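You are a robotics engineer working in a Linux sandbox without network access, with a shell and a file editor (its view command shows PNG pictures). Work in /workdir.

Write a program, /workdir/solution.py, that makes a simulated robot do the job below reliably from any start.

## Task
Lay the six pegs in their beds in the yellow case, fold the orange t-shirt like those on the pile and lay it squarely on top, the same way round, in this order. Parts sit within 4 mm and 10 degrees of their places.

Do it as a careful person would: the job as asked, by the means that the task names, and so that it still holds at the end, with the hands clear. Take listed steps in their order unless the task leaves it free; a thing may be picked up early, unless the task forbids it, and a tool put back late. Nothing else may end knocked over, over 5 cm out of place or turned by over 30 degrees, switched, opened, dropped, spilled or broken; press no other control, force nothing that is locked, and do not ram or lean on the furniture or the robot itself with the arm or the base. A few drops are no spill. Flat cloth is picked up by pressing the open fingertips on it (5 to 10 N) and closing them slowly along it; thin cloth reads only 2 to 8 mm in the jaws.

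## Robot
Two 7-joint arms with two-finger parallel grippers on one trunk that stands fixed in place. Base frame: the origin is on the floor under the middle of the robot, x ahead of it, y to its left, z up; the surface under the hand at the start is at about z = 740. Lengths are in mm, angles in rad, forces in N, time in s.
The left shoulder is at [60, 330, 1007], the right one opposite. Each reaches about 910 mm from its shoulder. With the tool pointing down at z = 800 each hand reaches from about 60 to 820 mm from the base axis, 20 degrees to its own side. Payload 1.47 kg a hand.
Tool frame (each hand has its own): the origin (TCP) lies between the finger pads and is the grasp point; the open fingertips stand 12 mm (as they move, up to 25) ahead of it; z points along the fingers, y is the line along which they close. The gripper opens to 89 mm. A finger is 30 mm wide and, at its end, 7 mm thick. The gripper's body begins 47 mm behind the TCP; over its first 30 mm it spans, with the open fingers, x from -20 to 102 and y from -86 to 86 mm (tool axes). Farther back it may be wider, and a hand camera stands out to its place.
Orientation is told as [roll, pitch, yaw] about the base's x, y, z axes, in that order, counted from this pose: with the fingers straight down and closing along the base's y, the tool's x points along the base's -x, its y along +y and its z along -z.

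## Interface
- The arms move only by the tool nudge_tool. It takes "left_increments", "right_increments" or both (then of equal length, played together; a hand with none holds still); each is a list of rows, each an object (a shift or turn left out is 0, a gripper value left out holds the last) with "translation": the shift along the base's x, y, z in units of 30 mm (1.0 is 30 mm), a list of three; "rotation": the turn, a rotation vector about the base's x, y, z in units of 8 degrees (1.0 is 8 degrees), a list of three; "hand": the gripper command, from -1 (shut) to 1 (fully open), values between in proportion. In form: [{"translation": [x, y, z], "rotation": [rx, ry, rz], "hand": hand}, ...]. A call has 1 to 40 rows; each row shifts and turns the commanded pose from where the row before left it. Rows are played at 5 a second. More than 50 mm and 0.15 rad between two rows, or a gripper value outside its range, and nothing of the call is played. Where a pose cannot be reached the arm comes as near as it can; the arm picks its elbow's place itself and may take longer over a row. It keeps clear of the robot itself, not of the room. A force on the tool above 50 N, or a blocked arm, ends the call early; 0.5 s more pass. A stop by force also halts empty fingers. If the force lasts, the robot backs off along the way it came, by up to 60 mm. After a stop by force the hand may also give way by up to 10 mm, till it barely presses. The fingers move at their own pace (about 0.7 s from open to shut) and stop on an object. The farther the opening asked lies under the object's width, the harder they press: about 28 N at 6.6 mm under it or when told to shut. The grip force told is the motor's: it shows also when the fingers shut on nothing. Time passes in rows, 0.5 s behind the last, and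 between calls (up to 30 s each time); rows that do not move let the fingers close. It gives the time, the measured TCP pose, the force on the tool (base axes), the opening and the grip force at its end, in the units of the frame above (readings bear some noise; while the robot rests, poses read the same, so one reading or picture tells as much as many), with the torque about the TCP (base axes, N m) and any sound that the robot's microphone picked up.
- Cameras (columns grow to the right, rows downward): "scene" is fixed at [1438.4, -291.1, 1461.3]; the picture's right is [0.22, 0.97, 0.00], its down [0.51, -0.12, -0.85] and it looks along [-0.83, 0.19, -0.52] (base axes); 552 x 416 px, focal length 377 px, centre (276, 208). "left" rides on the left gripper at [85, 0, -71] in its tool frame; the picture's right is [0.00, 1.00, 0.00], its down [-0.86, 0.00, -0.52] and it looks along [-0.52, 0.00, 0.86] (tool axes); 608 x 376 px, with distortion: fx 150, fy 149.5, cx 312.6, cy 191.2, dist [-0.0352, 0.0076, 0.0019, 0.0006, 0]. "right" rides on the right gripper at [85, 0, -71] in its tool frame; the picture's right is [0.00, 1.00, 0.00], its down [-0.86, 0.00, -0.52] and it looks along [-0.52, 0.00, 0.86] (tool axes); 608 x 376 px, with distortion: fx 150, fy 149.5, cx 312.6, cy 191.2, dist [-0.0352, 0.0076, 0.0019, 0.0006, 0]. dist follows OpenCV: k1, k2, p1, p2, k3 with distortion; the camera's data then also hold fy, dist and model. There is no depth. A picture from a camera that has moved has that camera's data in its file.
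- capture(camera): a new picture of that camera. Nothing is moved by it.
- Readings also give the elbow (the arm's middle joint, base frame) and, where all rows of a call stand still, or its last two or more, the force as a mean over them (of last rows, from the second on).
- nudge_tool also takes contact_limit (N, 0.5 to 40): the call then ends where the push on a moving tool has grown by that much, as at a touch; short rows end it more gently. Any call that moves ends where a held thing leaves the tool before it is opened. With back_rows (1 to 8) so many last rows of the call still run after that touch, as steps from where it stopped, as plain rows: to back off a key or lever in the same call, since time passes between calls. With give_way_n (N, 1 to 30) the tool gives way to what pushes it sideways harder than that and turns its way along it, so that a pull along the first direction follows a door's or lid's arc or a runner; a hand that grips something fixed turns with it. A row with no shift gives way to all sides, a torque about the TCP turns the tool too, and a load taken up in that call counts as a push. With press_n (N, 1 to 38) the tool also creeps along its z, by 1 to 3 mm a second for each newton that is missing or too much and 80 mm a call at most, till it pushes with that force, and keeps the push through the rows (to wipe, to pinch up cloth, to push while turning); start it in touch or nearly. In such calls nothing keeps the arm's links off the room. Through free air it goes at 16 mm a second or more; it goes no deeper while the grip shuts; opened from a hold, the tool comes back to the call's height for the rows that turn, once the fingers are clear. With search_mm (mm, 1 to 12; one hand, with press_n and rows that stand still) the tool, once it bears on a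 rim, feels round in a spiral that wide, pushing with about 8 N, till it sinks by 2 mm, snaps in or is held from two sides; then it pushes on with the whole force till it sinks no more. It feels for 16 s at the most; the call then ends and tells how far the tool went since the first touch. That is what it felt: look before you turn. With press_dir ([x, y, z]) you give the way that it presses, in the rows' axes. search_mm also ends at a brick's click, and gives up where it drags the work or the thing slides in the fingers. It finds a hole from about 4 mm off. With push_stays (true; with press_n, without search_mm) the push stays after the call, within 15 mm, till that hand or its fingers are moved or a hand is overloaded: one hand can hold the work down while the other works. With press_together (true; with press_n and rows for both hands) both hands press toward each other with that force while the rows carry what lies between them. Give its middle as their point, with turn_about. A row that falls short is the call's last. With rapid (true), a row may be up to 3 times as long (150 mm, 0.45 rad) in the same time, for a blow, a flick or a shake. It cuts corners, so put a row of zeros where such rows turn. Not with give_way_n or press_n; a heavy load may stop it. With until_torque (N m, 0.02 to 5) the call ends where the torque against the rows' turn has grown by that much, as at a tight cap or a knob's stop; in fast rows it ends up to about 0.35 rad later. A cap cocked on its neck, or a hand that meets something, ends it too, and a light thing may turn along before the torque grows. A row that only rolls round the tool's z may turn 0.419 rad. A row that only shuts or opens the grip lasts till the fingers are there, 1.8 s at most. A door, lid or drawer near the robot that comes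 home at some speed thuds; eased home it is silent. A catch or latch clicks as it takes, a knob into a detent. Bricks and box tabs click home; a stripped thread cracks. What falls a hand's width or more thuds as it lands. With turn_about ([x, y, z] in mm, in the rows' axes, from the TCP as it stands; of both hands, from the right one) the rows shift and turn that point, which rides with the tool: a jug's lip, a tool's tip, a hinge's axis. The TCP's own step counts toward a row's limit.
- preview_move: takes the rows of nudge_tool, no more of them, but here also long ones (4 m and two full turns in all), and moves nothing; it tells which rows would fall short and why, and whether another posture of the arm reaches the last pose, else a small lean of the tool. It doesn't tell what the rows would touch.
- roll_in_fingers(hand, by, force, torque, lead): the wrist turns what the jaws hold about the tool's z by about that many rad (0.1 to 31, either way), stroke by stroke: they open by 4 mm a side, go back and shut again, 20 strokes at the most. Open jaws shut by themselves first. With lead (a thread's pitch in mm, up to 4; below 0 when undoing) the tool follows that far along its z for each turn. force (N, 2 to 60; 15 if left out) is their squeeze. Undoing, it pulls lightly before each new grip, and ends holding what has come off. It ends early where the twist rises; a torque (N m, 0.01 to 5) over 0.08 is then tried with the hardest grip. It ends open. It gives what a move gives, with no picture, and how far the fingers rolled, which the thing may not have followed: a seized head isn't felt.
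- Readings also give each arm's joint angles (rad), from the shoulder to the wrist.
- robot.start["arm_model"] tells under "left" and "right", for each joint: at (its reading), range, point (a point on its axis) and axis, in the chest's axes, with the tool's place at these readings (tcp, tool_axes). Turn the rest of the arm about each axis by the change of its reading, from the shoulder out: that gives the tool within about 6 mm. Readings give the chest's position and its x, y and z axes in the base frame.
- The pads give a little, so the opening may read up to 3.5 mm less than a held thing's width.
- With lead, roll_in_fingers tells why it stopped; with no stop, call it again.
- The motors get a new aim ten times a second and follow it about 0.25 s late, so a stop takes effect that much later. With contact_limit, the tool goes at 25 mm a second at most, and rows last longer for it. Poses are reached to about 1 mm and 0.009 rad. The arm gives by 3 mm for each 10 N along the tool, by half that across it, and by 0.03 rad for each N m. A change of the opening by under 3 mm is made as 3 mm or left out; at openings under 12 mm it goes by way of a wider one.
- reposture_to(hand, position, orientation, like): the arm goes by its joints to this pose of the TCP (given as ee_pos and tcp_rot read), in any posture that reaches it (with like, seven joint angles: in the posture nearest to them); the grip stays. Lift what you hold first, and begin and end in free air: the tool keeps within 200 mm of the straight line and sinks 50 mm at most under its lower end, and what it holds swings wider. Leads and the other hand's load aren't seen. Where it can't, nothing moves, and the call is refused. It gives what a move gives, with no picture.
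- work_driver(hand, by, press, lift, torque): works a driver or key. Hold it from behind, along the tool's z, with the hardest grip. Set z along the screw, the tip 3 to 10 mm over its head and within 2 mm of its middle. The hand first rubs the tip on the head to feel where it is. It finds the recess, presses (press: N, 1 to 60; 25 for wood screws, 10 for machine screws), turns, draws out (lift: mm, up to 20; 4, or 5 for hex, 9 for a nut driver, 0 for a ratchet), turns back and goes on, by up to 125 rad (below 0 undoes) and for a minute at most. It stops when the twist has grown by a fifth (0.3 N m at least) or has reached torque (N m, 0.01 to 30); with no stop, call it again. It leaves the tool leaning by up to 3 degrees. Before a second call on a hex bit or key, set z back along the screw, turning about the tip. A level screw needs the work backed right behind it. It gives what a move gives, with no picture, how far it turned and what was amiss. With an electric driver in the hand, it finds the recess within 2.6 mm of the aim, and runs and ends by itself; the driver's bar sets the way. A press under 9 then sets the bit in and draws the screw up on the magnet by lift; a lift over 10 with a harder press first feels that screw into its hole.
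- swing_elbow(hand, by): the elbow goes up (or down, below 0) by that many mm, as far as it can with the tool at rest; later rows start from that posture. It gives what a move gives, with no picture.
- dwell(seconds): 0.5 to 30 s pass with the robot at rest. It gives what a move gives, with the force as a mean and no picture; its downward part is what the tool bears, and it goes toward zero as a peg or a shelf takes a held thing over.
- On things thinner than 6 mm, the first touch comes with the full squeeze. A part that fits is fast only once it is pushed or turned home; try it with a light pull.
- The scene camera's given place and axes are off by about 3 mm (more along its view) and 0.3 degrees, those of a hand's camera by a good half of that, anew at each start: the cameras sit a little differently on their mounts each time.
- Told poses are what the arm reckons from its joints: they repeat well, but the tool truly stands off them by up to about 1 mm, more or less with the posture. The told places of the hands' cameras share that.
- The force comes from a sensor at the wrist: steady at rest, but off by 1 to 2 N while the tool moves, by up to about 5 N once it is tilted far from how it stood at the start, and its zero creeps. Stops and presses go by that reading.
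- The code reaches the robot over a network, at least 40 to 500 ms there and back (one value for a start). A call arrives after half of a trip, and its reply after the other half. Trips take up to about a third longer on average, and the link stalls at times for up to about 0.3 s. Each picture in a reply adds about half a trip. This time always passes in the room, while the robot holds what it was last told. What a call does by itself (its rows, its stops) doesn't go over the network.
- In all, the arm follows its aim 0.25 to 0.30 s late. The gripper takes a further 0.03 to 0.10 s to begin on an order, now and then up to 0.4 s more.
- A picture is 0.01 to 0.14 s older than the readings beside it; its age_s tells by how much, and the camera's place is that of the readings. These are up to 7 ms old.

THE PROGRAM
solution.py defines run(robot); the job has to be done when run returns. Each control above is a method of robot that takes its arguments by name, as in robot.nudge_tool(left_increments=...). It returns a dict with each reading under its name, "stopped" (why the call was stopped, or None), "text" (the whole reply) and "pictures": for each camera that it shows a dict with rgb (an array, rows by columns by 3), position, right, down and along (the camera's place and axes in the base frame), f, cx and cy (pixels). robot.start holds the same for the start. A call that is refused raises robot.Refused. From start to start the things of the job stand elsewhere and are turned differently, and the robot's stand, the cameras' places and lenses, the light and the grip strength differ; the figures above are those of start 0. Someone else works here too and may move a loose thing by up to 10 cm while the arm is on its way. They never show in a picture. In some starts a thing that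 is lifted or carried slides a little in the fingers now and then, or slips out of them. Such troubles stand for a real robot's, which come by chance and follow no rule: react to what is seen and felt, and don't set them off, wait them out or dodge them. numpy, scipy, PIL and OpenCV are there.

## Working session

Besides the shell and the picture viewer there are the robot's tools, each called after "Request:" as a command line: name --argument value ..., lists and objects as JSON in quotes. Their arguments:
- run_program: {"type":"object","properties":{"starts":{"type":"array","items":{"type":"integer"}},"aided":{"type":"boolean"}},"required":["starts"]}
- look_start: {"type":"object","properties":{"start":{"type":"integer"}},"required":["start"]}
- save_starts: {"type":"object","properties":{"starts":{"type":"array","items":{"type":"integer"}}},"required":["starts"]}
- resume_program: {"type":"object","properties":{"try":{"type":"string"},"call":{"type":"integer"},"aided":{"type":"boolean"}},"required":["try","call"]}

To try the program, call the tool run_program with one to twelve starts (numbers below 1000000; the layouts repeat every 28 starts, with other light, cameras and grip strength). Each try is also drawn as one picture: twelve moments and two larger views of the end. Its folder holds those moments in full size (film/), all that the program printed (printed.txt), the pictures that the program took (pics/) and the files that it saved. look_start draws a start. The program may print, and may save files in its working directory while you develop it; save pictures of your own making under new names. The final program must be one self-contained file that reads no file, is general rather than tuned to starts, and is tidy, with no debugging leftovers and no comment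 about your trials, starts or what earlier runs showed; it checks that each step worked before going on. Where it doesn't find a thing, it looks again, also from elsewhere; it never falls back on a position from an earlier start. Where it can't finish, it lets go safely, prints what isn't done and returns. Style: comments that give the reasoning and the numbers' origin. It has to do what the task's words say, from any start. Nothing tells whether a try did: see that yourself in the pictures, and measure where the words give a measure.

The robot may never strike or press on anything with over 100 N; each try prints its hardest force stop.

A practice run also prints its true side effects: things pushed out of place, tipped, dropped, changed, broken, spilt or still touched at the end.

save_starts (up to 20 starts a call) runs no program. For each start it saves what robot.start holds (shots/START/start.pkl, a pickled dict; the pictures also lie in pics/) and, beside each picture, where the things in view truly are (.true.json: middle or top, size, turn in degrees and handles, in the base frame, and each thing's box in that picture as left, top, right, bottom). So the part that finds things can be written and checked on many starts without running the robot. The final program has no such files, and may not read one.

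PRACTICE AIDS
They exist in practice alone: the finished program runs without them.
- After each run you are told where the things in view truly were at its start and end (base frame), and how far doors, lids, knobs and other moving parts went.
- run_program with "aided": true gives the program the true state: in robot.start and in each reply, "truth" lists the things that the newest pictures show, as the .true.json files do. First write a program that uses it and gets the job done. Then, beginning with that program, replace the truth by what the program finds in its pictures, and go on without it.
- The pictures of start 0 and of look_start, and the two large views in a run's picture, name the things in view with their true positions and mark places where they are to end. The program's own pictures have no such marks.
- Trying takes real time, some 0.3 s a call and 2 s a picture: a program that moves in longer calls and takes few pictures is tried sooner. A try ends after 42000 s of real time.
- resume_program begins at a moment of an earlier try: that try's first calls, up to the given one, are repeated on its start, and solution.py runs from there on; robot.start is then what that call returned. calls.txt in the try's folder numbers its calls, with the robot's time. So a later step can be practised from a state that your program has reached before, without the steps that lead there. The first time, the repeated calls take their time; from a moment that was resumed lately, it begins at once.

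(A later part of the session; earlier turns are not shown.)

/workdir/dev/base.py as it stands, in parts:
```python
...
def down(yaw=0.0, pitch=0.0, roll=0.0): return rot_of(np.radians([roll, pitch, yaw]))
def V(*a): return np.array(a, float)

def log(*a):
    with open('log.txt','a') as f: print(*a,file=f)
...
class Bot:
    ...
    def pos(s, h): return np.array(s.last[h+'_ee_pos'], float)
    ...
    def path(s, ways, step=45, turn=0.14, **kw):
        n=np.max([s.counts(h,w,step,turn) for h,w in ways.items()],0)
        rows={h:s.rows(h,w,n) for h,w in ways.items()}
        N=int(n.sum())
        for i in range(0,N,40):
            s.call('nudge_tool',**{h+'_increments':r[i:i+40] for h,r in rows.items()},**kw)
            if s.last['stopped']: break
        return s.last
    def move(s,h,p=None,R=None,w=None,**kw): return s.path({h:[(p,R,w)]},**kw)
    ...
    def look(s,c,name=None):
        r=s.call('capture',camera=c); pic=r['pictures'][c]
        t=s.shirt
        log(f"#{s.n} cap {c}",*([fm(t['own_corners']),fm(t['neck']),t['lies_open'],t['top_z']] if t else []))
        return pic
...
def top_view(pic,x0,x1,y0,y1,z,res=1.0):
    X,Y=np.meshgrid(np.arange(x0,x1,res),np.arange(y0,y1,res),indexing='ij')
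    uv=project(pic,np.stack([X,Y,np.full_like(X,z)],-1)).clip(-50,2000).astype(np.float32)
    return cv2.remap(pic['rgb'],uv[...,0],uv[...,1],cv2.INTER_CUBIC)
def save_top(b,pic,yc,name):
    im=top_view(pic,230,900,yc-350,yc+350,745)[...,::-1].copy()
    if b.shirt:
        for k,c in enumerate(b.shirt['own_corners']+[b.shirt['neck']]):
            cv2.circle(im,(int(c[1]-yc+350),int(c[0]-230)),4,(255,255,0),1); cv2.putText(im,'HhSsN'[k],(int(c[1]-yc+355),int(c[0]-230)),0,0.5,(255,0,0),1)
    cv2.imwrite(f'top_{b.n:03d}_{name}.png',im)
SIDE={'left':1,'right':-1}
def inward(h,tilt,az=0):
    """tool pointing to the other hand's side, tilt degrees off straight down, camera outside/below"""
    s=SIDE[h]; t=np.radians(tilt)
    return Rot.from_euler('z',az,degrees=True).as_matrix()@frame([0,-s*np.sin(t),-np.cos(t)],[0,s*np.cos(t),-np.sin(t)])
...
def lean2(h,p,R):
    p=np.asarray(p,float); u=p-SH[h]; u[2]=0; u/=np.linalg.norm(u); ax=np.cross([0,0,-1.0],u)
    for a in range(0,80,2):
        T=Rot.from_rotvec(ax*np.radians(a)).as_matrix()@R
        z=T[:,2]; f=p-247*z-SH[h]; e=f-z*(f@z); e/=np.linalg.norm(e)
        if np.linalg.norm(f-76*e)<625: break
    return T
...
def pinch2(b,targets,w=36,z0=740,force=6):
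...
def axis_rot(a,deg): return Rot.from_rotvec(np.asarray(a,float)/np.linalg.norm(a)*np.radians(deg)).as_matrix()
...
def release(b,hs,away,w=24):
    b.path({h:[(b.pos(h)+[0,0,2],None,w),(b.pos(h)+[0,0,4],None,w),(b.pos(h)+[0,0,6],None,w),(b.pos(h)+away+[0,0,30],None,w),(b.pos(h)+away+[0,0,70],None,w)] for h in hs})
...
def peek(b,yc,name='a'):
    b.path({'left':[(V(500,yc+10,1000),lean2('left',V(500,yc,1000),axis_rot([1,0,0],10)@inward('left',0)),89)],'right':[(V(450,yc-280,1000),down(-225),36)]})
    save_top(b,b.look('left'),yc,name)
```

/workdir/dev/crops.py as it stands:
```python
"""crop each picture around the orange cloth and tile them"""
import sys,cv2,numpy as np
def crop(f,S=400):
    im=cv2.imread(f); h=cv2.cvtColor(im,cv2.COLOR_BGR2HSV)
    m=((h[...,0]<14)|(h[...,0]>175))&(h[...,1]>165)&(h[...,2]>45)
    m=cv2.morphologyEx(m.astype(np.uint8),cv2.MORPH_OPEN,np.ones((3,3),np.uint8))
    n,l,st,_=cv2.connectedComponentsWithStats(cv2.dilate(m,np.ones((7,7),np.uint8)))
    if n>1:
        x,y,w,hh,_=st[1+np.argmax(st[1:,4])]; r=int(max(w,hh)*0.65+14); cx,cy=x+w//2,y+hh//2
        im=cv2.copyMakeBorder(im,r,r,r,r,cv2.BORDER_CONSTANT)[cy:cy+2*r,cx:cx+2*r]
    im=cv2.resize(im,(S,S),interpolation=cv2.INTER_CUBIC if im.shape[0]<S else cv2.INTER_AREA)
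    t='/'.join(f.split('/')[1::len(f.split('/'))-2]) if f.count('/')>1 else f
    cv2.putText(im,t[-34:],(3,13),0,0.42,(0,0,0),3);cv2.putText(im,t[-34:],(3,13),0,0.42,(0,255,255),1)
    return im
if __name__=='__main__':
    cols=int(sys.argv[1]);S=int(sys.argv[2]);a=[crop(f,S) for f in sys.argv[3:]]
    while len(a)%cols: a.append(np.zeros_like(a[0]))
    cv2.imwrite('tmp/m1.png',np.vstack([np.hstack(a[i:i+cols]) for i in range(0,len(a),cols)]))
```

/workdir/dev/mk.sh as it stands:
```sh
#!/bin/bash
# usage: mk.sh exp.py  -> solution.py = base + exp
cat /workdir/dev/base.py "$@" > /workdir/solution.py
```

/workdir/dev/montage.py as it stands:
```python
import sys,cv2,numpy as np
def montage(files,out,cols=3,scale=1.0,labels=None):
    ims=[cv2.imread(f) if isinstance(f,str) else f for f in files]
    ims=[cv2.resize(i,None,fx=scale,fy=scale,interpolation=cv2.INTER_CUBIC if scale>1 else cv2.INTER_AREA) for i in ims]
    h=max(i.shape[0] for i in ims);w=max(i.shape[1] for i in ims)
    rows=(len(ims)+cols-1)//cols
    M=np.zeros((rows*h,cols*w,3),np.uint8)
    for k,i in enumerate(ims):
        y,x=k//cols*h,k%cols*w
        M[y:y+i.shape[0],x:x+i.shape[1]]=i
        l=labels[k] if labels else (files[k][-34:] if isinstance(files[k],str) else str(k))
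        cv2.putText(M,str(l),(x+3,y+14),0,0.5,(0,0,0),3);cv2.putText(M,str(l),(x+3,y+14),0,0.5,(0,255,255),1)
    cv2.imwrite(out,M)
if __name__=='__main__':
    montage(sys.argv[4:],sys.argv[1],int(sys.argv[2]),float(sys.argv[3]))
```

Request:
resume_program --try "runs/012_start6" --call 65 --aided true

```text
start 6: the program ran to its end; ended at 189 s after 14 calls; force stops 0; side effects: none; picture: runs/014_start6/film.png
truly, at the start (base frame, mm): yellow peg case middle [507.0, 258.0, 747.0], turned 43.0 degrees; blue storm peg middle [683.0, 277.0, 752.0], turned 91.0 degrees; blue storm peg middle [690.0, 371.0, 752.0], turned 78.0 degrees; blue storm peg middle [726.0, 274.0, 752.0], turned -91.0 degrees; blue storm peg middle [734.0, 367.0, 752.0], turned -101.0 degrees; blue storm peg middle [770.0, 270.0, 752.0], turned 89.0 degrees; blue storm peg middle [778.0, 364.0, 752.0], turned 80.0 degrees; orange t-shirt middle [431.0, -400.0, 778.0], its own corners (two of the hem, then the upper outer ends) [[528.0, -368.0, 747.0], [436.0, -364.0, 745.0], [363.0, -327.0, 748.0], [466.0, -495.0, 745.0]], the middle of its top edge [337.0, -440.0, 755.0], 23% lying open; laundry soap bar middle [530.0, 790.0, 875.0], turned -160.0 degrees
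truly, at the end (base frame, mm): yellow peg case middle [507.0, 258.0, 747.0], turned 43.0 degrees; blue storm peg middle [683.0, 277.0, 752.0], turned 91.0 degrees; blue storm peg middle [690.0, 371.0, 752.0], turned 78.0 degrees; blue storm peg middle [726.0, 274.0, 752.0], turned -91.0 degrees; blue storm peg middle [734.0, 367.0, 752.0], turned -101.0 degrees; blue storm peg middle [770.0, 270.0, 752.0], turned 89.0 degrees; blue storm peg middle [778.0, 364.0, 752.0], turned 80.0 degrees; orange t-shirt middle [712.0, -388.0, 784.0], its own corners (two of the hem, then the upper outer ends) [[627.0, -303.0, 747.0], [614.0, -460.0, 788.0], [702.0, -504.0, 798.0], [728.0, -288.0, 764.0]], the middle of its top edge [644.0, -323.0, 750.0], 32% lying open; folded blue t-shirt middle [685.0, -500.0, 776.0], turned 74.0 degrees; folded green t-shirt middle [694.0, -433.0, 756.0], turned 84.0 degrees; t-shirt pile board middle [691.0, -414.0, 743.0], turned 89.0 degrees; small white clothes basket middle [427.0, -419.0, 785.0], turned 91.0 degrees; peg tray middle [730.0, 320.0, 746.0], turned 85.0 degrees
truly, parts that move: blue mailer right front ear turns from 90 (shut) to 0 (open) degrees: -0 at the start, -0 to -0 on the way, -0 at the end; blue mailer front wall turns from 90 (shut) to 0 (open) degrees: 0 at the start, 0 to 0 on the way, 0 at the end; blue mailer left front ear turns from 90 (shut) to 0 (open) degrees: -0 at the start, -0 to -0 on the way, -0 at the end
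```

```bash
cd /workdir; R=$(ls -d runs/* | tail -1); cut -c1-200 $R/log.txt; python3 dev/crops.py 3 420 $(ls $R/pics/*.png | tail -5) $R/top*
```

```text
#1 nudge t=162.9 real=5 L=[458, 56, 870] 50.0 0.1 [-1, -1, 0] R=[458, -188, 869] 50.4 0.0 [0, 0, 0] 
#2 nudge t=164.5 real=8 L=[457, 15, 780] 50.0 0.0 [0, 0, 1] R=[458, -148, 781] 50.4 0.2 [0, 0, 0] 
#3 nudge t=171.0 real=131 L=[459, 8, 772] 7.1 23.3 [-1, -2, 7] R=[458, -142, 772] 8.0 6.6 [0, 0, 7] 
#4 cap scene [[365, -45, 742], [369, -111, 743], [468, -135, 744], [458, -1, 751]] [386, -54, 742] 0.27 778.0
#5 nudge t=174.5 real=69 L=[693, 13, 773] 7.1 23.2 [-2, -5, 4] R=[693, -144, 774] 8.4 7.0 [-1, 4, 3] 
#6 nudge t=176.5 real=35 L=[694, 43, 840] 34.0 0.0 [0, -1, 1] R=[694, -148, 774] 8.0 6.0 [0, 1, 3] 
#7 nudge t=179.8 real=55 L=[600, 60, 950] 88.8 0.0 [0, 0, 1] R=[694, -148, 774] 8.0 6.3 [0, 1, 3] 
#8 cap left [[600, -48, 742], [604, -116, 743], [704, -140, 745], [693, 1, 756]] [620, -58, 741] 0.27 777.0
#9 nudge t=184.4 real=82 L=[600, 60, 950] 88.8 0.1 [0, -1, 0] R=[695, -491, 826] 7.1 4.3 [0, 0, 1] 
#10 cap scene [[628, -303, 748], [615, -460, 788], [704, -497, 796], [724, -290, 769]] [645, -323, 751] 0.3 834.0
#11 nudge t=186.7 real=37 L=[601, 60, 950] 88.8 0.0 [0, 0, 0] R=[694, -516, 884] 34.4 0.1 [0, 0, 0] 
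#12 nudge t=188.2 real=9 L=[600, 60, 950] 88.8 0.1 [0, -1, 0] R=[660, -418, 951] 88.3 0.1 [0, 0, 0] 
#13 cap right [[627, -303, 747], [614, -460, 788], [702, -504, 798], [728, -288, 764]] [644, -323, 750] 0.32 830.0
#14 cap scene [[627, -303, 747], [614, -460, 788], [702, -504, 798], [728, -288, 764]] [644, -323, 750] 0.32 830.0
```

View /workdir/tmp/m1.png

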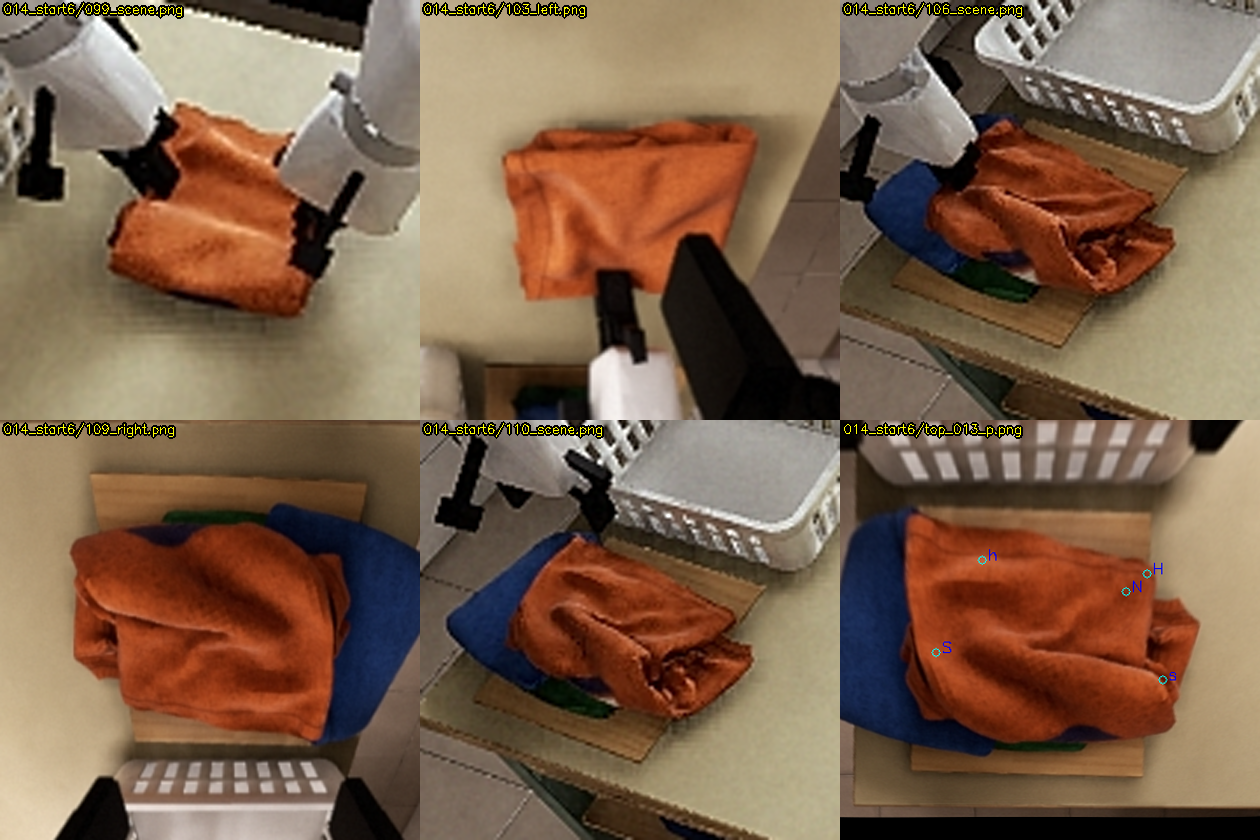

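```bash
cd /workdir; cat > tmp/tops.py <<'E'
import sys,pickle,json,numpy as np,cv2
sys.path.insert(0,'dev'); from base import *
ims=[]
for s in range(28):
    st=pickle.load(open(f'shots/{s}/start.pkl','rb')); pic=st['pictures']['scene']
    im=top_view(pic,170,930,-800,520,746,res=3.5)[...,::-1].copy()
    for x in range(200,901,100): cv2.line(im,(0,int((x-170)/3.5)),(8,int((x-170)/3.5)),(0,255,255),1)
    for y in range(-700,501,100): cv2.line(im,(int((y+800)/3.5),0),(int((y+800)/3.5),8 if y else 20),(0,255,255),1)
    cv2.putText(im,str(s),(10,25),0,0.7,(0,0,255),2); ims.append(im)
cv2.imwrite('tmp/m1.png',np.vstack([np.hstack(ims[i:i+4]) for i in range(0,28,4)]))
E
python3 tmp/tops.py
```

```text
(no output)
```

View /workdir/tmp/m1.png

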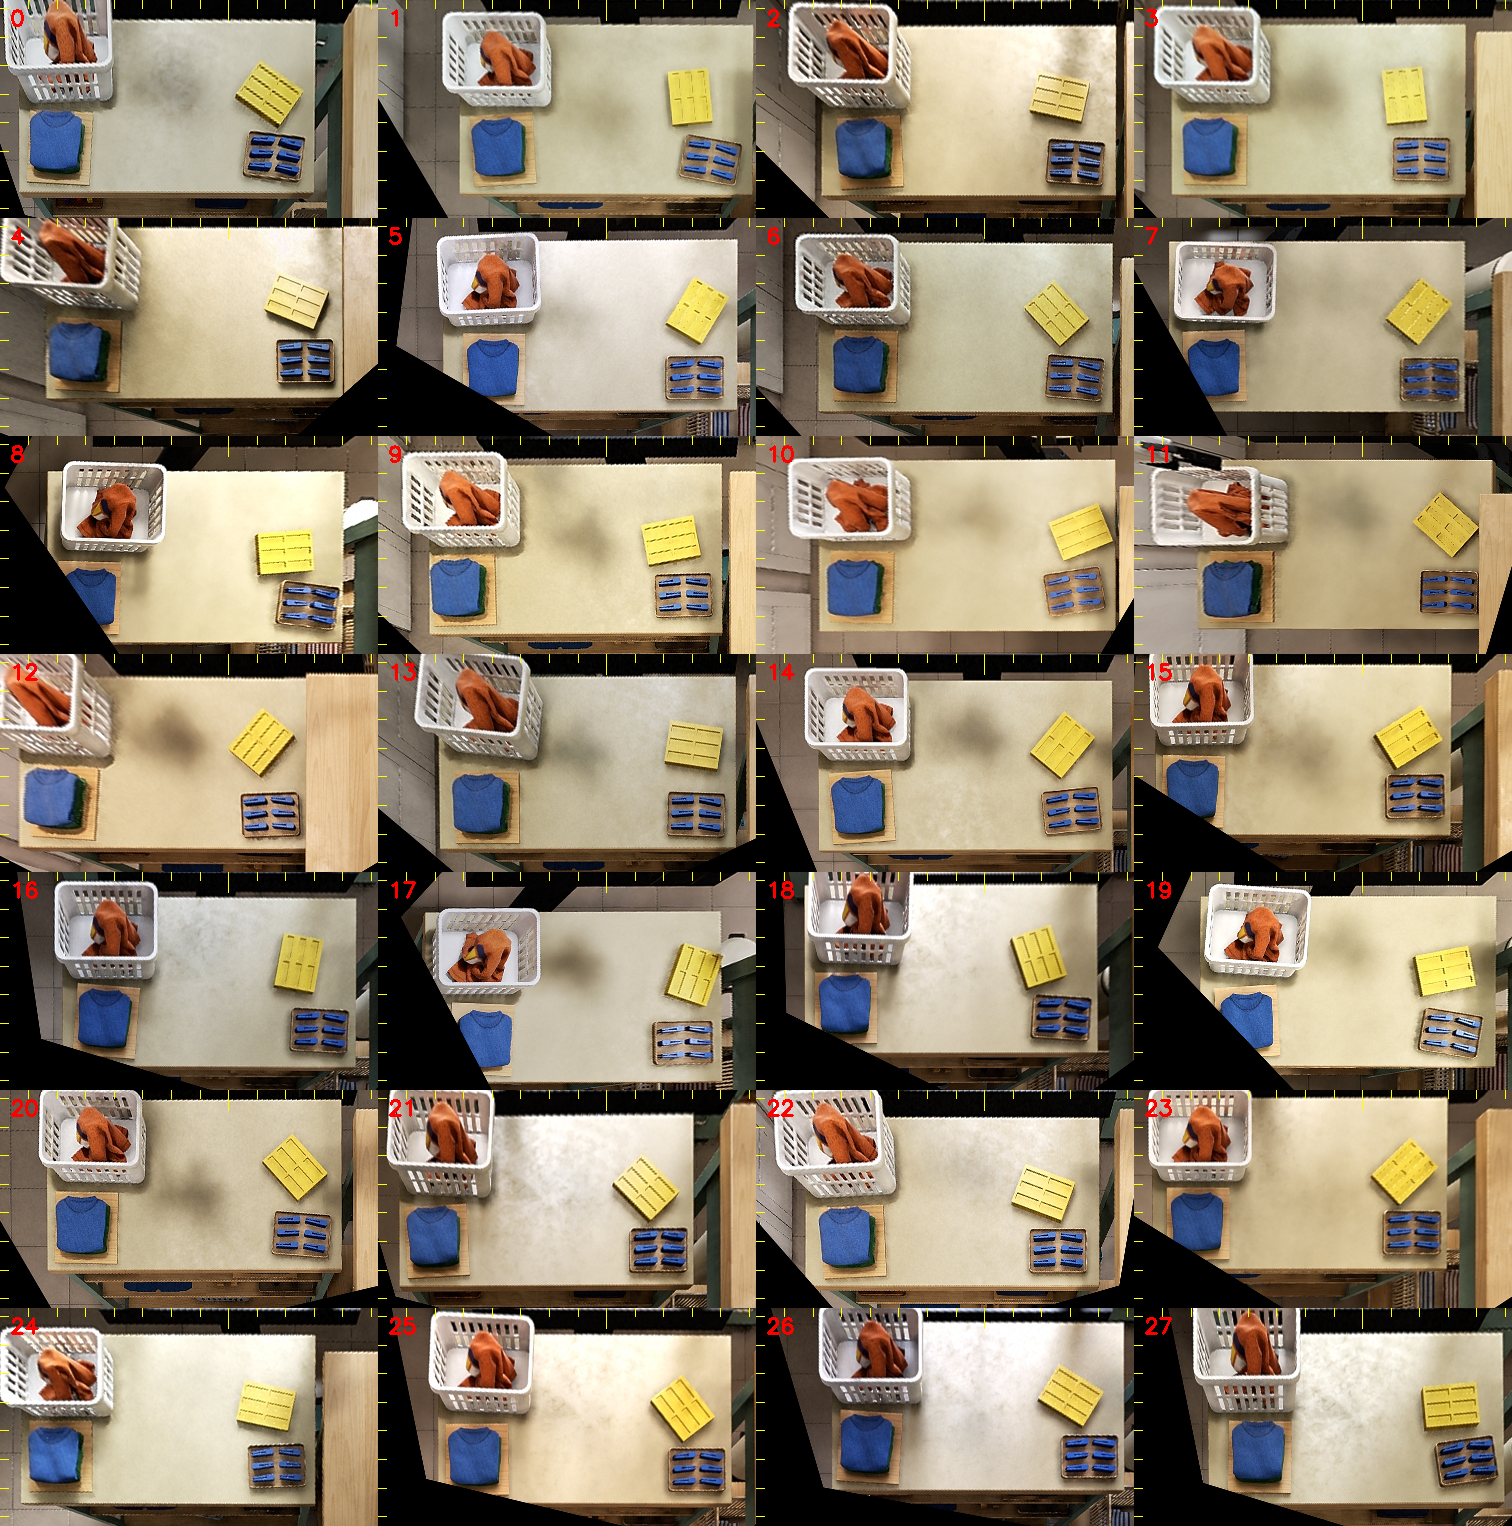

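```bash
cd /workdir; cat > dev/e12.py <<'E'
def at(h,q,R): 
    Q=lean2(h,q+[0,0,25],R); return (q-Q[:,2]*25,Q,None)
def push(b,x,y0,y1,yaw):
    R=down(yaw); s=np.sign(y1-y0)
    b.path({'right':[(V(x,y0-s*24,900),lean2('right',V(x,y0-s*24,900),R),89),(V(x,y0-s*24,790),R,89),(V(x,y0-s*24,760),R,89)]})
    b.move('right',V(x,y0-s*24,748),step=5,contact_limit=3)
    z=b.pos('right')[2]+2.0
    b.path({'right':[(V(x,y0-s*24,z),R,89),(V(x,y0-s*14,z),R,89),(V(x,y0-s*4,z),R,89),(V(x,y1-s*15,z),R,89)]},step=20)
    b.path({'right':[(V(x,y1-s*25,z),R,89),(V(x,y1-s*30,900),R,89)]})
def run(robot):
    b=Bot(robot); yc=-42
    b.path({'left':[(V(450,250,1000),None,None)],'right':[(V(600,-450,1000),down(-270),89)]})
    push(b,680,-525,-235,-270)
    b.move('right',V(660,-130,950),lean2('right',V(660,-130,950),down(-180)),w=89)
    save_top(b,b.look('right'),-130,'p')
    for k,t in b.things.items(): log(t)
    c=V(452,-66,740)
    T={'left':c+[0,72,0],'right':c+[0,-72,0]}
    R={'left':axis_rot([1,0,0],-25)@down(-180),'right':axis_rot([1,0,0],25)@down(-180)}
    b.path({'right':[(T['right']+[0,-50,190],R['right'],50)]})
    b.path({h:[(T[h]+[0,SIDE[h]*50,130],R[h],50)] for h in SIDE})
    pinch2(b,{h:(T[h],R[h]) for h in SIDE},w=50)
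    b.path({h:[at(h,T[h]+[0,SIDE[h]*3,60],R[h]),at(h,T[h]+[0,SIDE[h]*3,130],R[h])] for h in SIDE},step=25)
    b.look('scene');b.look('left')
    pile=V(695,-127,787)
    b.path({h:[at(h,pile+[-20,SIDE[h]*75,85],R[h]),at(h,pile+[-15,SIDE[h]*75,50],R[h]),at(h,pile+[0,SIDE[h]*75,10],R[h])] for h in SIDE},step=25)
    b.look('scene')
    b.path({h:[(b.pos(h)+[0,0,2],None,30),(b.pos(h)+[0,0,4],None,30),(b.pos(h)+[0,0,6],None,30),(b.pos(h)+[0,SIDE[h]*25,25],None,30),(b.pos(h)+[-30,SIDE[h]*40,90],None,30)] for h in SIDE})
    b.move('left',V(450,250,1000),down(-180))
    b.move('right',V(660,-130,950),lean2('right',V(660,-130,950),down(-180)),w=89)
    save_top(b,b.look('right'),-130,'p');b.look('scene')
E
dev/mk.sh dev/e12.py
```

```text
(no output)
```

Request:
resume_program --try "runs/012_start6" --call 65 --aided true

```text
start 6: the program ran to its end; ended at 208 s after 21 calls; force stops 0; side effects: none; picture: runs/015_start6/film.png
truly, at the start (base frame, mm): yellow peg case middle [507.0, 258.0, 747.0], turned 43.0 degrees; blue storm peg middle [683.0, 277.0, 752.0], turned 91.0 degrees; blue storm peg middle [690.0, 371.0, 752.0], turned 78.0 degrees; blue storm peg middle [726.0, 274.0, 752.0], turned -91.0 degrees; blue storm peg middle [734.0, 367.0, 752.0], turned -101.0 degrees; blue storm peg middle [770.0, 270.0, 752.0], turned 89.0 degrees; blue storm peg middle [778.0, 364.0, 752.0], turned 80.0 degrees; orange t-shirt middle [431.0, -400.0, 778.0], its own corners (two of the hem, then the upper outer ends) [[528.0, -368.0, 747.0], [436.0, -364.0, 745.0], [363.0, -327.0, 748.0], [466.0, -495.0, 745.0]], the middle of its top edge [337.0, -440.0, 755.0], 23% lying open; laundry soap bar middle [530.0, 790.0, 875.0], turned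 -160.0 degrees
truly, at the end (base frame, mm): yellow peg case middle [507.0, 258.0, 747.0], turned 43.0 degrees; blue storm peg middle [683.0, 277.0, 752.0], turned 91.0 degrees; blue storm peg middle [690.0, 371.0, 752.0], turned 78.0 degrees; blue storm peg middle [726.0, 274.0, 752.0], turned -91.0 degrees; blue storm peg middle [734.0, 367.0, 752.0], turned -101.0 degrees; blue storm peg middle [770.0, 270.0, 752.0], turned 89.0 degrees; blue storm peg middle [778.0, 364.0, 752.0], turned 80.0 degrees; orange t-shirt middle [698.0, -117.0, 801.0], its own corners (two of the hem, then the upper outer ends) [[605.0, -61.0, 788.0], [614.0, -209.0, 782.0], [701.0, -230.0, 796.0], [700.0, -47.0, 809.0]], the middle of its top edge [610.0, -69.0, 788.0], 30% lying open; folded blue t-shirt middle [693.0, -128.0, 776.0], turned 90.0 degrees; folded green t-shirt middle [688.0, -123.0, 756.0], turned 89.0 degrees; t-shirt pile board middle [688.0, -125.0, 743.0], turned 90.0 degrees; peg tray middle [730.0, 320.0, 746.0], turned 85.0 degrees; small white clothes basket middle [427.0, -419.0, 785.0], turned 91.0 degrees
truly, parts that move: blue mailer left front ear turns from 90 (shut) to 0 (open) degrees: -0 at the start, -0 to -0 on the way, -0 at the end; blue mailer front wall turns from 90 (shut) to 0 (open) degrees: 0 at the start, 0 to 0 on the way, 0 at the end; blue mailer right front ear turns from 90 (shut) to 0 (open) degrees: -0 at the start, -0 to -0 on the way, -0 at the end
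```

```bash
cd /workdir; R=$(ls -d runs/* | tail -1); cut -c1-250 $R/log.txt | grep -v peg; python3 dev/crops.py 3 420 $(ls $R/pics/*.png | tail -5) $R/top*
```

```text
#1 nudge t=162.7 real=5 L=[450, 249, 1000] 88.8 0.1 [0, 0, 1] R=[599, -449, 1001] 88.8 0.0 [0, 0, 0] 
#2 nudge t=165.9 real=5 L=[450, 249, 1000] 88.8 0.1 [0, 0, 1] R=[680, -550, 759] 88.8 0.0 [0, 0, 0] 
#3 nudge t=167.5 real=3 L=[450, 249, 1000] 88.8 0.1 [0, 0, 0] R=[681, -549, 752] 88.8 0.4 [0, 0, 1] stopped in row 3 (right hand): the force on the tool changed by as much as was asked; the 
#4 nudge t=171.7 real=14 L=[450, 249, 1000] 88.8 0.0 [0, 0, 0] R=[680, -250, 754] 88.8 0.1 [0, 0, 0] 
#5 nudge t=174.4 real=5 L=[450, 249, 1000] 88.8 0.1 [0, 0, 0] R=[680, -265, 899] 88.8 0.1 [0, 0, 0] 
#6 nudge t=177.8 real=5 L=[450, 249, 1000] 88.8 0.1 [0, 0, 0] R=[660, -130, 950] 88.8 0.0 [0, 0, 0] 
#7 cap right [[364, -46, 742], [368, -112, 743], [466, -139, 749], [456, 7, 755]] [387, -54, 741] 0.27 779.0
{'name': 'orange t-shirt', 'centre': [470.0, -64.0, 755.0], 'corners': [[379.0, -159.0, 753.0], [559.0, -135.0, 756.0], [545.0, 25.0, 761.0], [359.0, -3.0, 746.0]], 'top_z': 779.0, 'own_corners': [[364.0, -46.0, 742.0], [368.0, -112.0, 743.0], [466.0
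{'name': 'small white clothes basket', 'centre': [427.0, -419.0, 785.0], 'size': [320.0, 242.0, 90.0], 'yaw': 91.0, 'tilt': 0, 'foot_top_z': [740.0, 830.0]}
{'name': 'folded blue t-shirt', 'centre': [693.0, -128.0, 776.0], 'size': [180.0, 199.0, 20.0], 'yaw': 91.0, 'tilt': 0, 'foot_top_z': [766.0, 787.0]}
{'name': 'folded green t-shirt', 'centre': [688.0, -123.0, 756.0], 'size': [180.0, 199.0, 20.0], 'yaw': 89.0, 'tilt': 0, 'foot_top_z': [743.0, 768.0]}
{'name': 't-shirt pile board', 'centre': [688.0, -124.0, 743.0], 'size': [220.0, 250.0, 6.0], 'yaw': 90.0, 'tilt': 0, 'foot_top_z': [740.0, 746.0]}
{'name': 'blue mailer left front ear', 'centre': [757.0, -416.0, 416.0], 'handles': [[753.0, -438.0, 416.0]], 'moves': 'turns', 'axis': [-1.0, 0.0, 0.0], 'pivot': [759.0, -388.0, 416.0], 'now': -0.0, 'shut_open': [90.0, 0.0]}
{'name': 'blue mailer front wall', 'centre': [758.0, -293.0, 416.0], 'moves': 'turns', 'axis': [0.0, -1.0, 0.0], 'pivot': [726.0, -293.0, 416.0], 'now': 0.0, 'shut_open': [90.0, 0.0]}
{'name': 'blue mailer right front ear', 'centre': [757.0, -171.0, 416.0], 'handles': [[753.0, -149.0, 416.0]], 'moves': 'turns', 'axis': [1.0, 0.0, 0.0], 'pivot': [759.0, -198.0, 416.0], 'now': -0.0, 'shut_open': [90.0, 0.0]}
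#8 nudge t=180.4 real=4 L=[450, 249, 1000] 88.8 0.0 [0, 0, 0] R=[453, -188, 930] 50.0 0.0 [0, 0, 0] 
#9 nudge t=184.5 real=6 L=[451, 57, 870] 50.0 0.0 [-1, -1, 0] R=[451, -188, 871] 50.0 0.0 [0, 0, 0] 
#10 nudge t=186.2 real=7 L=[452, 16, 780] 50.0 0.1 [0, -1, 0] R=[452, -148, 780] 50.0 0.0 [0, 0, 0] 
#11 nudge t=192.7 real=107 L=[453, 9, 771] 6.9 21.7 [0, -1, 7] R=[452, -143, 772] 8.0 6.5 [0, 1, 6] 
#12 nudge t=194.7 real=33 L=[450, 18, 889] 6.4 20.4 [0, -6, 0] R=[451, -150, 890] 7.6 5.1 [0, 6, 0] 
#13 cap scene [[376, 4, 806], [397, -151, 808], [465, -146, 855], [454, 8, 868]] [386, -9, 802] 0.24 888.0
#14 cap left [[375, 3, 807], [397, -151, 809], [465, -146, 855], [454, 8, 868]] [386, -10, 802] 0.24 889.0
#15 nudge t=199.3 real=67 L=[695, -44, 822] 6.4 20.7 [-2, -4, 4] R=[695, -210, 824] 8.0 6.1 [-1, 4, 4] 
#16 cap scene [[605, -61, 788], [614, -210, 783], [704, -209, 794], [699, -54, 801]] [611, -69, 789] 0.28 832.0
#17 nudge t=201.9 real=39 L=[665, 0, 909] 30.4 0.1 [0, -1, 1] R=[665, -254, 910] 30.0 0.0 [0, 0, 0] 
#18 nudge t=204.5 real=5 L=[451, 250, 1000] 30.4 0.2 [0, 0, 1] R=[666, -254, 909] 30.0 0.1 [0, 0, 0] 
#19 nudge t=207.0 real=3 L=[451, 250, 1000] 30.4 0.0 [0, -1, 0] R=[660, -131, 951] 88.8 0.1 [0, 0, 0] 
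#20 cap right [[605, -61, 788], [614, -209, 782], [701, -230, 796], [700, -47, 809]] [610, -69, 788] 0.3 833.0
#21 cap scene [[605, -61, 788], [614, -209, 782], [701, -230, 796], [700, -47, 809]] [610, -69, 788] 0.3 833.0
```

View /workdir/tmp/m1.png

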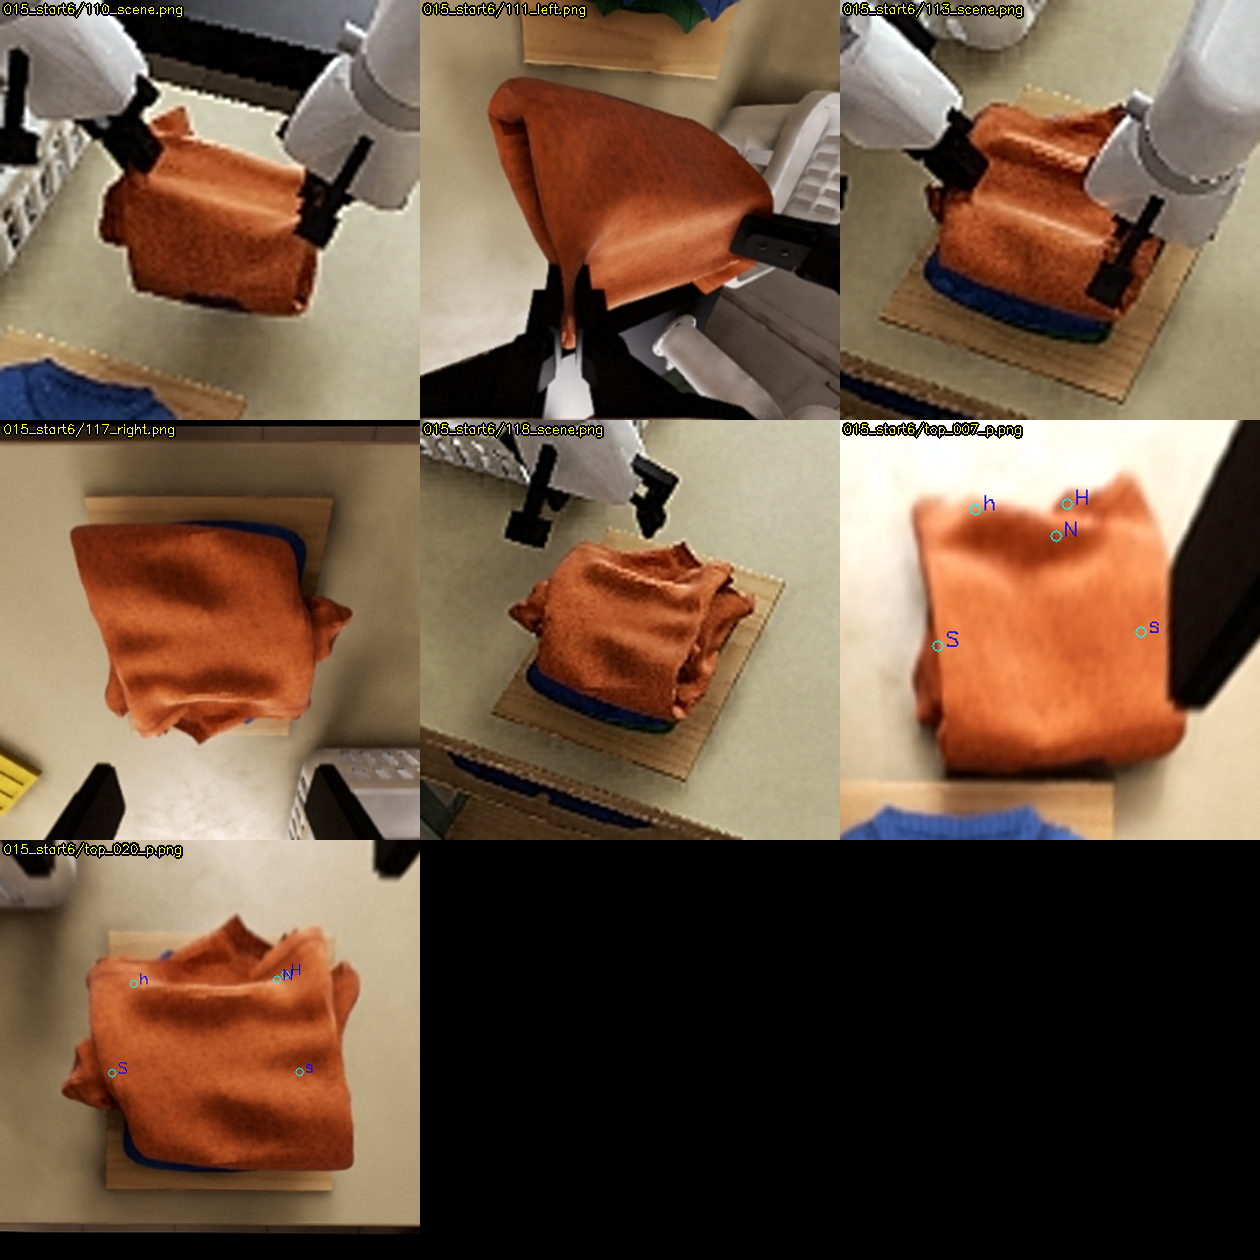

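```bash
cd /workdir; python3 - <<'E'
s=open('dev/e12.py').read()
open('dev/base.py','a').write('\n'+s[:s.index('def run(')])
E
cat > dev/e13.py <<'E'
def run(robot):
    b=Bot(robot); yc=-42
    T={'left':V(385,-10,740),'right':V(392,-124,740)}
    R={h:inward(h,12) for h in SIDE}
    b.path({h:[(T[h]+[0,SIDE[h]*30,130],R[h],56)] for h in SIDE})
    pinch2(b,{h:(T[h],R[h]) for h in SIDE},w=56)
    b.path({h:[(b.pos(h)+[0,0,3],None,0),(b.pos(h)+[0,0,4],None,0)] for h in SIDE})
    b.look('left')
    b.path({h:[at(h,T[h]+[20,SIDE[h]*2,80],R[h]),at(h,T[h]+[90,SIDE[h]*3,160],R[h]),at(h,T[h]+[120,SIDE[h]*3,230],R[h])] for h in SIDE},step=25)
    b.look('scene');b.look('left')
    x0=370
    b.path({h:[at(h,V(x0+x,T[h][1]+SIDE[h]*3,740+z),R[h]) for x,z in ((0,230),(0,230),(0,185),(25,150),(80,120),(125,75),(152,35),(160,12))] for h in SIDE},step=25)
    b.look('scene')
    release(b,SIDE,V(25,0,0),w=30)
    peek(b,yc);b.look('scene')
E
dev/mk.sh dev/e13.py
```

```text
(no output)
```

Request:
resume_program --try "runs/012_start6" --call 65 --aided true

```text
start 6: the program ran to its end; ended at 188 s after 14 calls; force stops 0; side effects: none; picture: runs/016_start6/film.png
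truly, at the start (base frame, mm): yellow peg case middle [507.0, 258.0, 747.0], turned 43.0 degrees; blue storm peg middle [683.0, 277.0, 752.0], turned 91.0 degrees; blue storm peg middle [690.0, 371.0, 752.0], turned 78.0 degrees; blue storm peg middle [726.0, 274.0, 752.0], turned -91.0 degrees; blue storm peg middle [734.0, 367.0, 752.0], turned -101.0 degrees; blue storm peg middle [770.0, 270.0, 752.0], turned 89.0 degrees; blue storm peg middle [778.0, 364.0, 752.0], turned 80.0 degrees; orange t-shirt middle [431.0, -400.0, 778.0], its own corners (two of the hem, then the upper outer ends) [[528.0, -368.0, 747.0], [436.0, -364.0, 745.0], [363.0, -327.0, 748.0], [466.0, -495.0, 745.0]], the middle of its top edge [337.0, -440.0, 755.0], 23% lying open; laundry soap bar middle [530.0, 790.0, 875.0], turned -160.0 degrees
truly, at the end (base frame, mm): yellow peg case middle [507.0, 258.0, 747.0], turned 43.0 degrees; blue storm peg middle [683.0, 277.0, 752.0], turned 91.0 degrees; blue storm peg middle [690.0, 371.0, 752.0], turned 78.0 degrees; blue storm peg middle [726.0, 274.0, 752.0], turned -91.0 degrees; blue storm peg middle [734.0, 367.0, 752.0], turned -101.0 degrees; blue storm peg middle [770.0, 270.0, 752.0], turned 89.0 degrees; blue storm peg middle [778.0, 364.0, 752.0], turned 80.0 degrees; orange t-shirt middle [460.0, -83.0, 756.0], its own corners (two of the hem, then the upper outer ends) [[519.0, -30.0, 770.0], [540.0, -118.0, 770.0], [479.0, -145.0, 767.0], [352.0, -63.0, 741.0]], the middle of its top edge [474.0, -144.0, 778.0], 33% lying open; small white clothes basket middle [427.0, -419.0, 785.0], turned 91.0 degrees; folded blue t-shirt middle [695.0, -417.0, 776.0], turned 89.0 degrees; folded green t-shirt middle [691.0,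 -412.0, 756.0], turned 88.0 degrees; t-shirt pile board middle [691.0, -414.0, 743.0], turned 89.0 degrees
truly, parts that move: blue mailer right front ear turns from 90 (shut) to 0 (open) degrees: -0 at the start, -0 to -0 on the way, -0 at the end
```

```bash
cd /workdir; R=$(ls -d runs/* | tail -1); cut -c1-250 $R/log.txt | grep -v peg; python3 dev/crops.py 4 380 $(ls $R/pics/*.png | tail -6) $R/top*
```

```text
#1 nudge t=161.7 real=3 L=[385, 19, 870] 56.0 0.1 [0, -1, 0] R=[392, -153, 869] 56.4 0.0 [0, 0, 0] 
#2 nudge t=163.4 real=9 L=[385, -6, 771] 56.0 0.6 [0, -1, 3] R=[392, -128, 771] 56.4 1.0 [0, 0, 2] 
#3 nudge t=169.8 real=98 L=[386, -6, 772] 6.4 15.1 [0, -1, 7] R=[394, -128, 772] 8.4 11.1 [0, 0, 6] 
#4 nudge t=171.1 real=20 L=[384, -5, 774] 6.4 15.0 [0, -1, 2] R=[392, -128, 773] 8.0 10.1 [1, 0, 2] 
#5 cap left [[363, -29, 742], [376, -115, 744], [450, -138, 747], [439, 8, 751]] [379, -56, 741] 0.24 777.0
#6 nudge t=175.6 real=69 L=[505, -2, 995] 6.4 14.8 [0, -1, 0] R=[512, -133, 995] 8.0 10.1 [0, 1, 0] 
#7 cap scene [[493, -27, 951], [500, -118, 959], [524, -141, 907], [484, -72, 741]] [499, -142, 905] 0.13 998.0
#8 cap left [[492, -26, 951], [500, -119, 959], [523, -141, 907], [484, -72, 741]] [497, -142, 906] 0.13 998.0
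#9 nudge t=182.1 real=95 L=[530, -2, 776] 6.4 14.7 [0, -1, 2] R=[531, -131, 778] 8.0 10.2 [-1, 0, 3] 
#10 cap scene [[510, -25, 749], [517, -118, 755], [488, -145, 765], [352, -65, 741]] [484, -142, 773] 0.27 786.0
#11 nudge t=184.4 real=28 L=[554, -1, 844] 30.4 0.0 [0, 0, 0] R=[554, -132, 846] 30.0 0.0 [0, 0, 0] 
#12 nudge t=186.8 real=9 L=[501, -33, 1001] 88.8 0.1 [0, 0, 0] R=[450, -323, 1000] 36.0 0.1 [0, 0, 0] 
#13 cap left [[519, -30, 770], [540, -118, 770], [479, -145, 767], [352, -63, 741]] [474, -144, 778] 0.33 788.0
#14 cap scene [[519, -30, 770], [540, -118, 770], [479, -145, 767], [352, -63, 741]] [474, -144, 778] 0.33 788.0
```

View /workdir/tmp/m1.png

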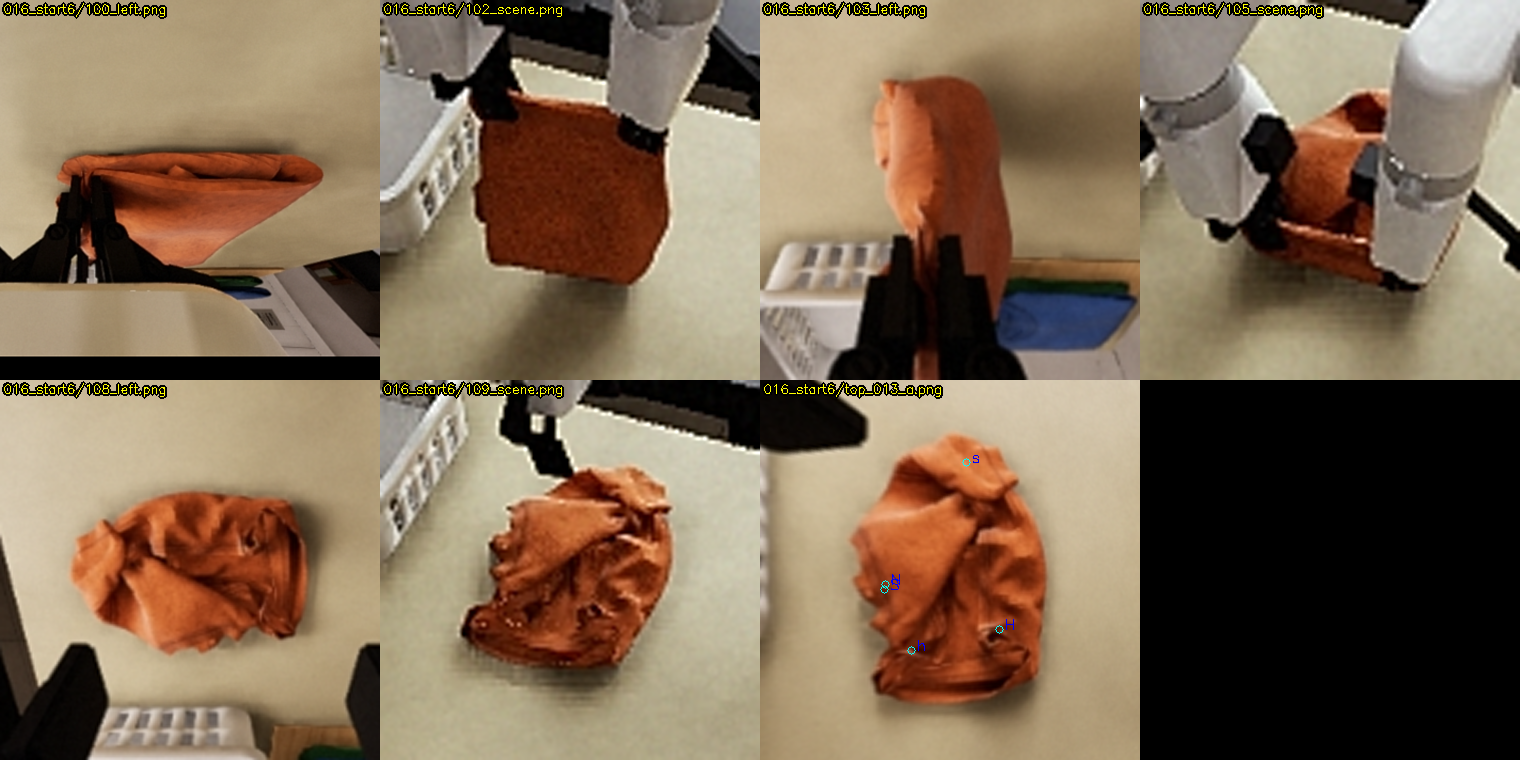

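```bash
cd /workdir; ls runs/006_start0/pics runs/005_start0/pics runs/004_start0/pics; cat runs/006_start0/solution.py | tail -30; python3 dev/montage.py tmp/m1.png 3 0.85 $(ls runs/006_start0/pics/*left.png | head -6)
```

```text
runs/004_start0/pics:
000_left.json
000_left.png
000_right.json
000_right.png
000_scene.json
000_scene.png
002_left.json
002_left.png
003_right.json
003_right.png
006_left.json
006_left.png
007_right.json
007_right.png
009_left.json
009_left.png
010_right.json
010_right.png
011_scene.json
011_scene.png

runs/005_start0/pics:
000_left.json
000_left.png
000_right.json
000_right.png
000_scene.json
000_scene.png
003_right.json
003_right.png
005_right.json
005_right.png
009_right.json
009_right.png
010_left.json
010_left.png
011_scene.json
011_scene.png
013_right.json
013_right.png
014_left.json
014_left.png
015_scene.json
015_scene.png

runs/006_start0/pics:
000_left.json
000_left.png
000_right.json
000_right.png
000_scene.json
000_scene.png
050_left.json
050_left.png
052_left.json
052_left.png
055_left.json
055_left.png
058_right.json
058_right.png
    b=Bot(robot)
    r=b.path({'left':yaw_way(b.pos('left'),V(450,300,1050),0,-180),'right':yaw_way(b.pos('right'),V(500,-200,800),0,-180)})
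    for w in (89,70,50,35,20,10,0):
        b.move('right',V(500,-200,772),w=w)
        still(b,'right',1,w,w)
        b.move('right',V(500,-200,745),contact_limit=3,step=5)
        b.call('dwell',seconds=0.5)
    b.move('right',V(500,-200,775),w=40)
    print('one row'); still(b,'right',1,0,0)
    still(b,'right',1,40,40)
    print('3 rows'); still(b,'right',3,40,0)
    still(b,'right',1,40,40)
    print('press'); b.move('right',V(500,-200,764))
    still(b,'right',2,press_n=6)
    print(b.last['text'])
    still(b,'right',4,40,0,press_n=6)
    print(b.last['text'])
    b.move('right',V(500,-200,800),w=40)
    print('moving close')
    b.call('nudge_tool',right_increments=[{'translation':[0,0,0.03],'hand':w/44.5-1} for w in (32,24,16,8,0)])
    b.move('left',V(530,137,830),down(-180))
    b.look('left')
    b.move('left',V(680,157,830),down(-180))
    b.look('left')
    b.move('left',V(700,130,800),down(-90))
    b.look('left')
    b.move('right',V(600,-400,1000),w=89)
    b.move('right',V(700,-590,900),down(-180))
    b.look('right')
    print(b.last['text'])
```

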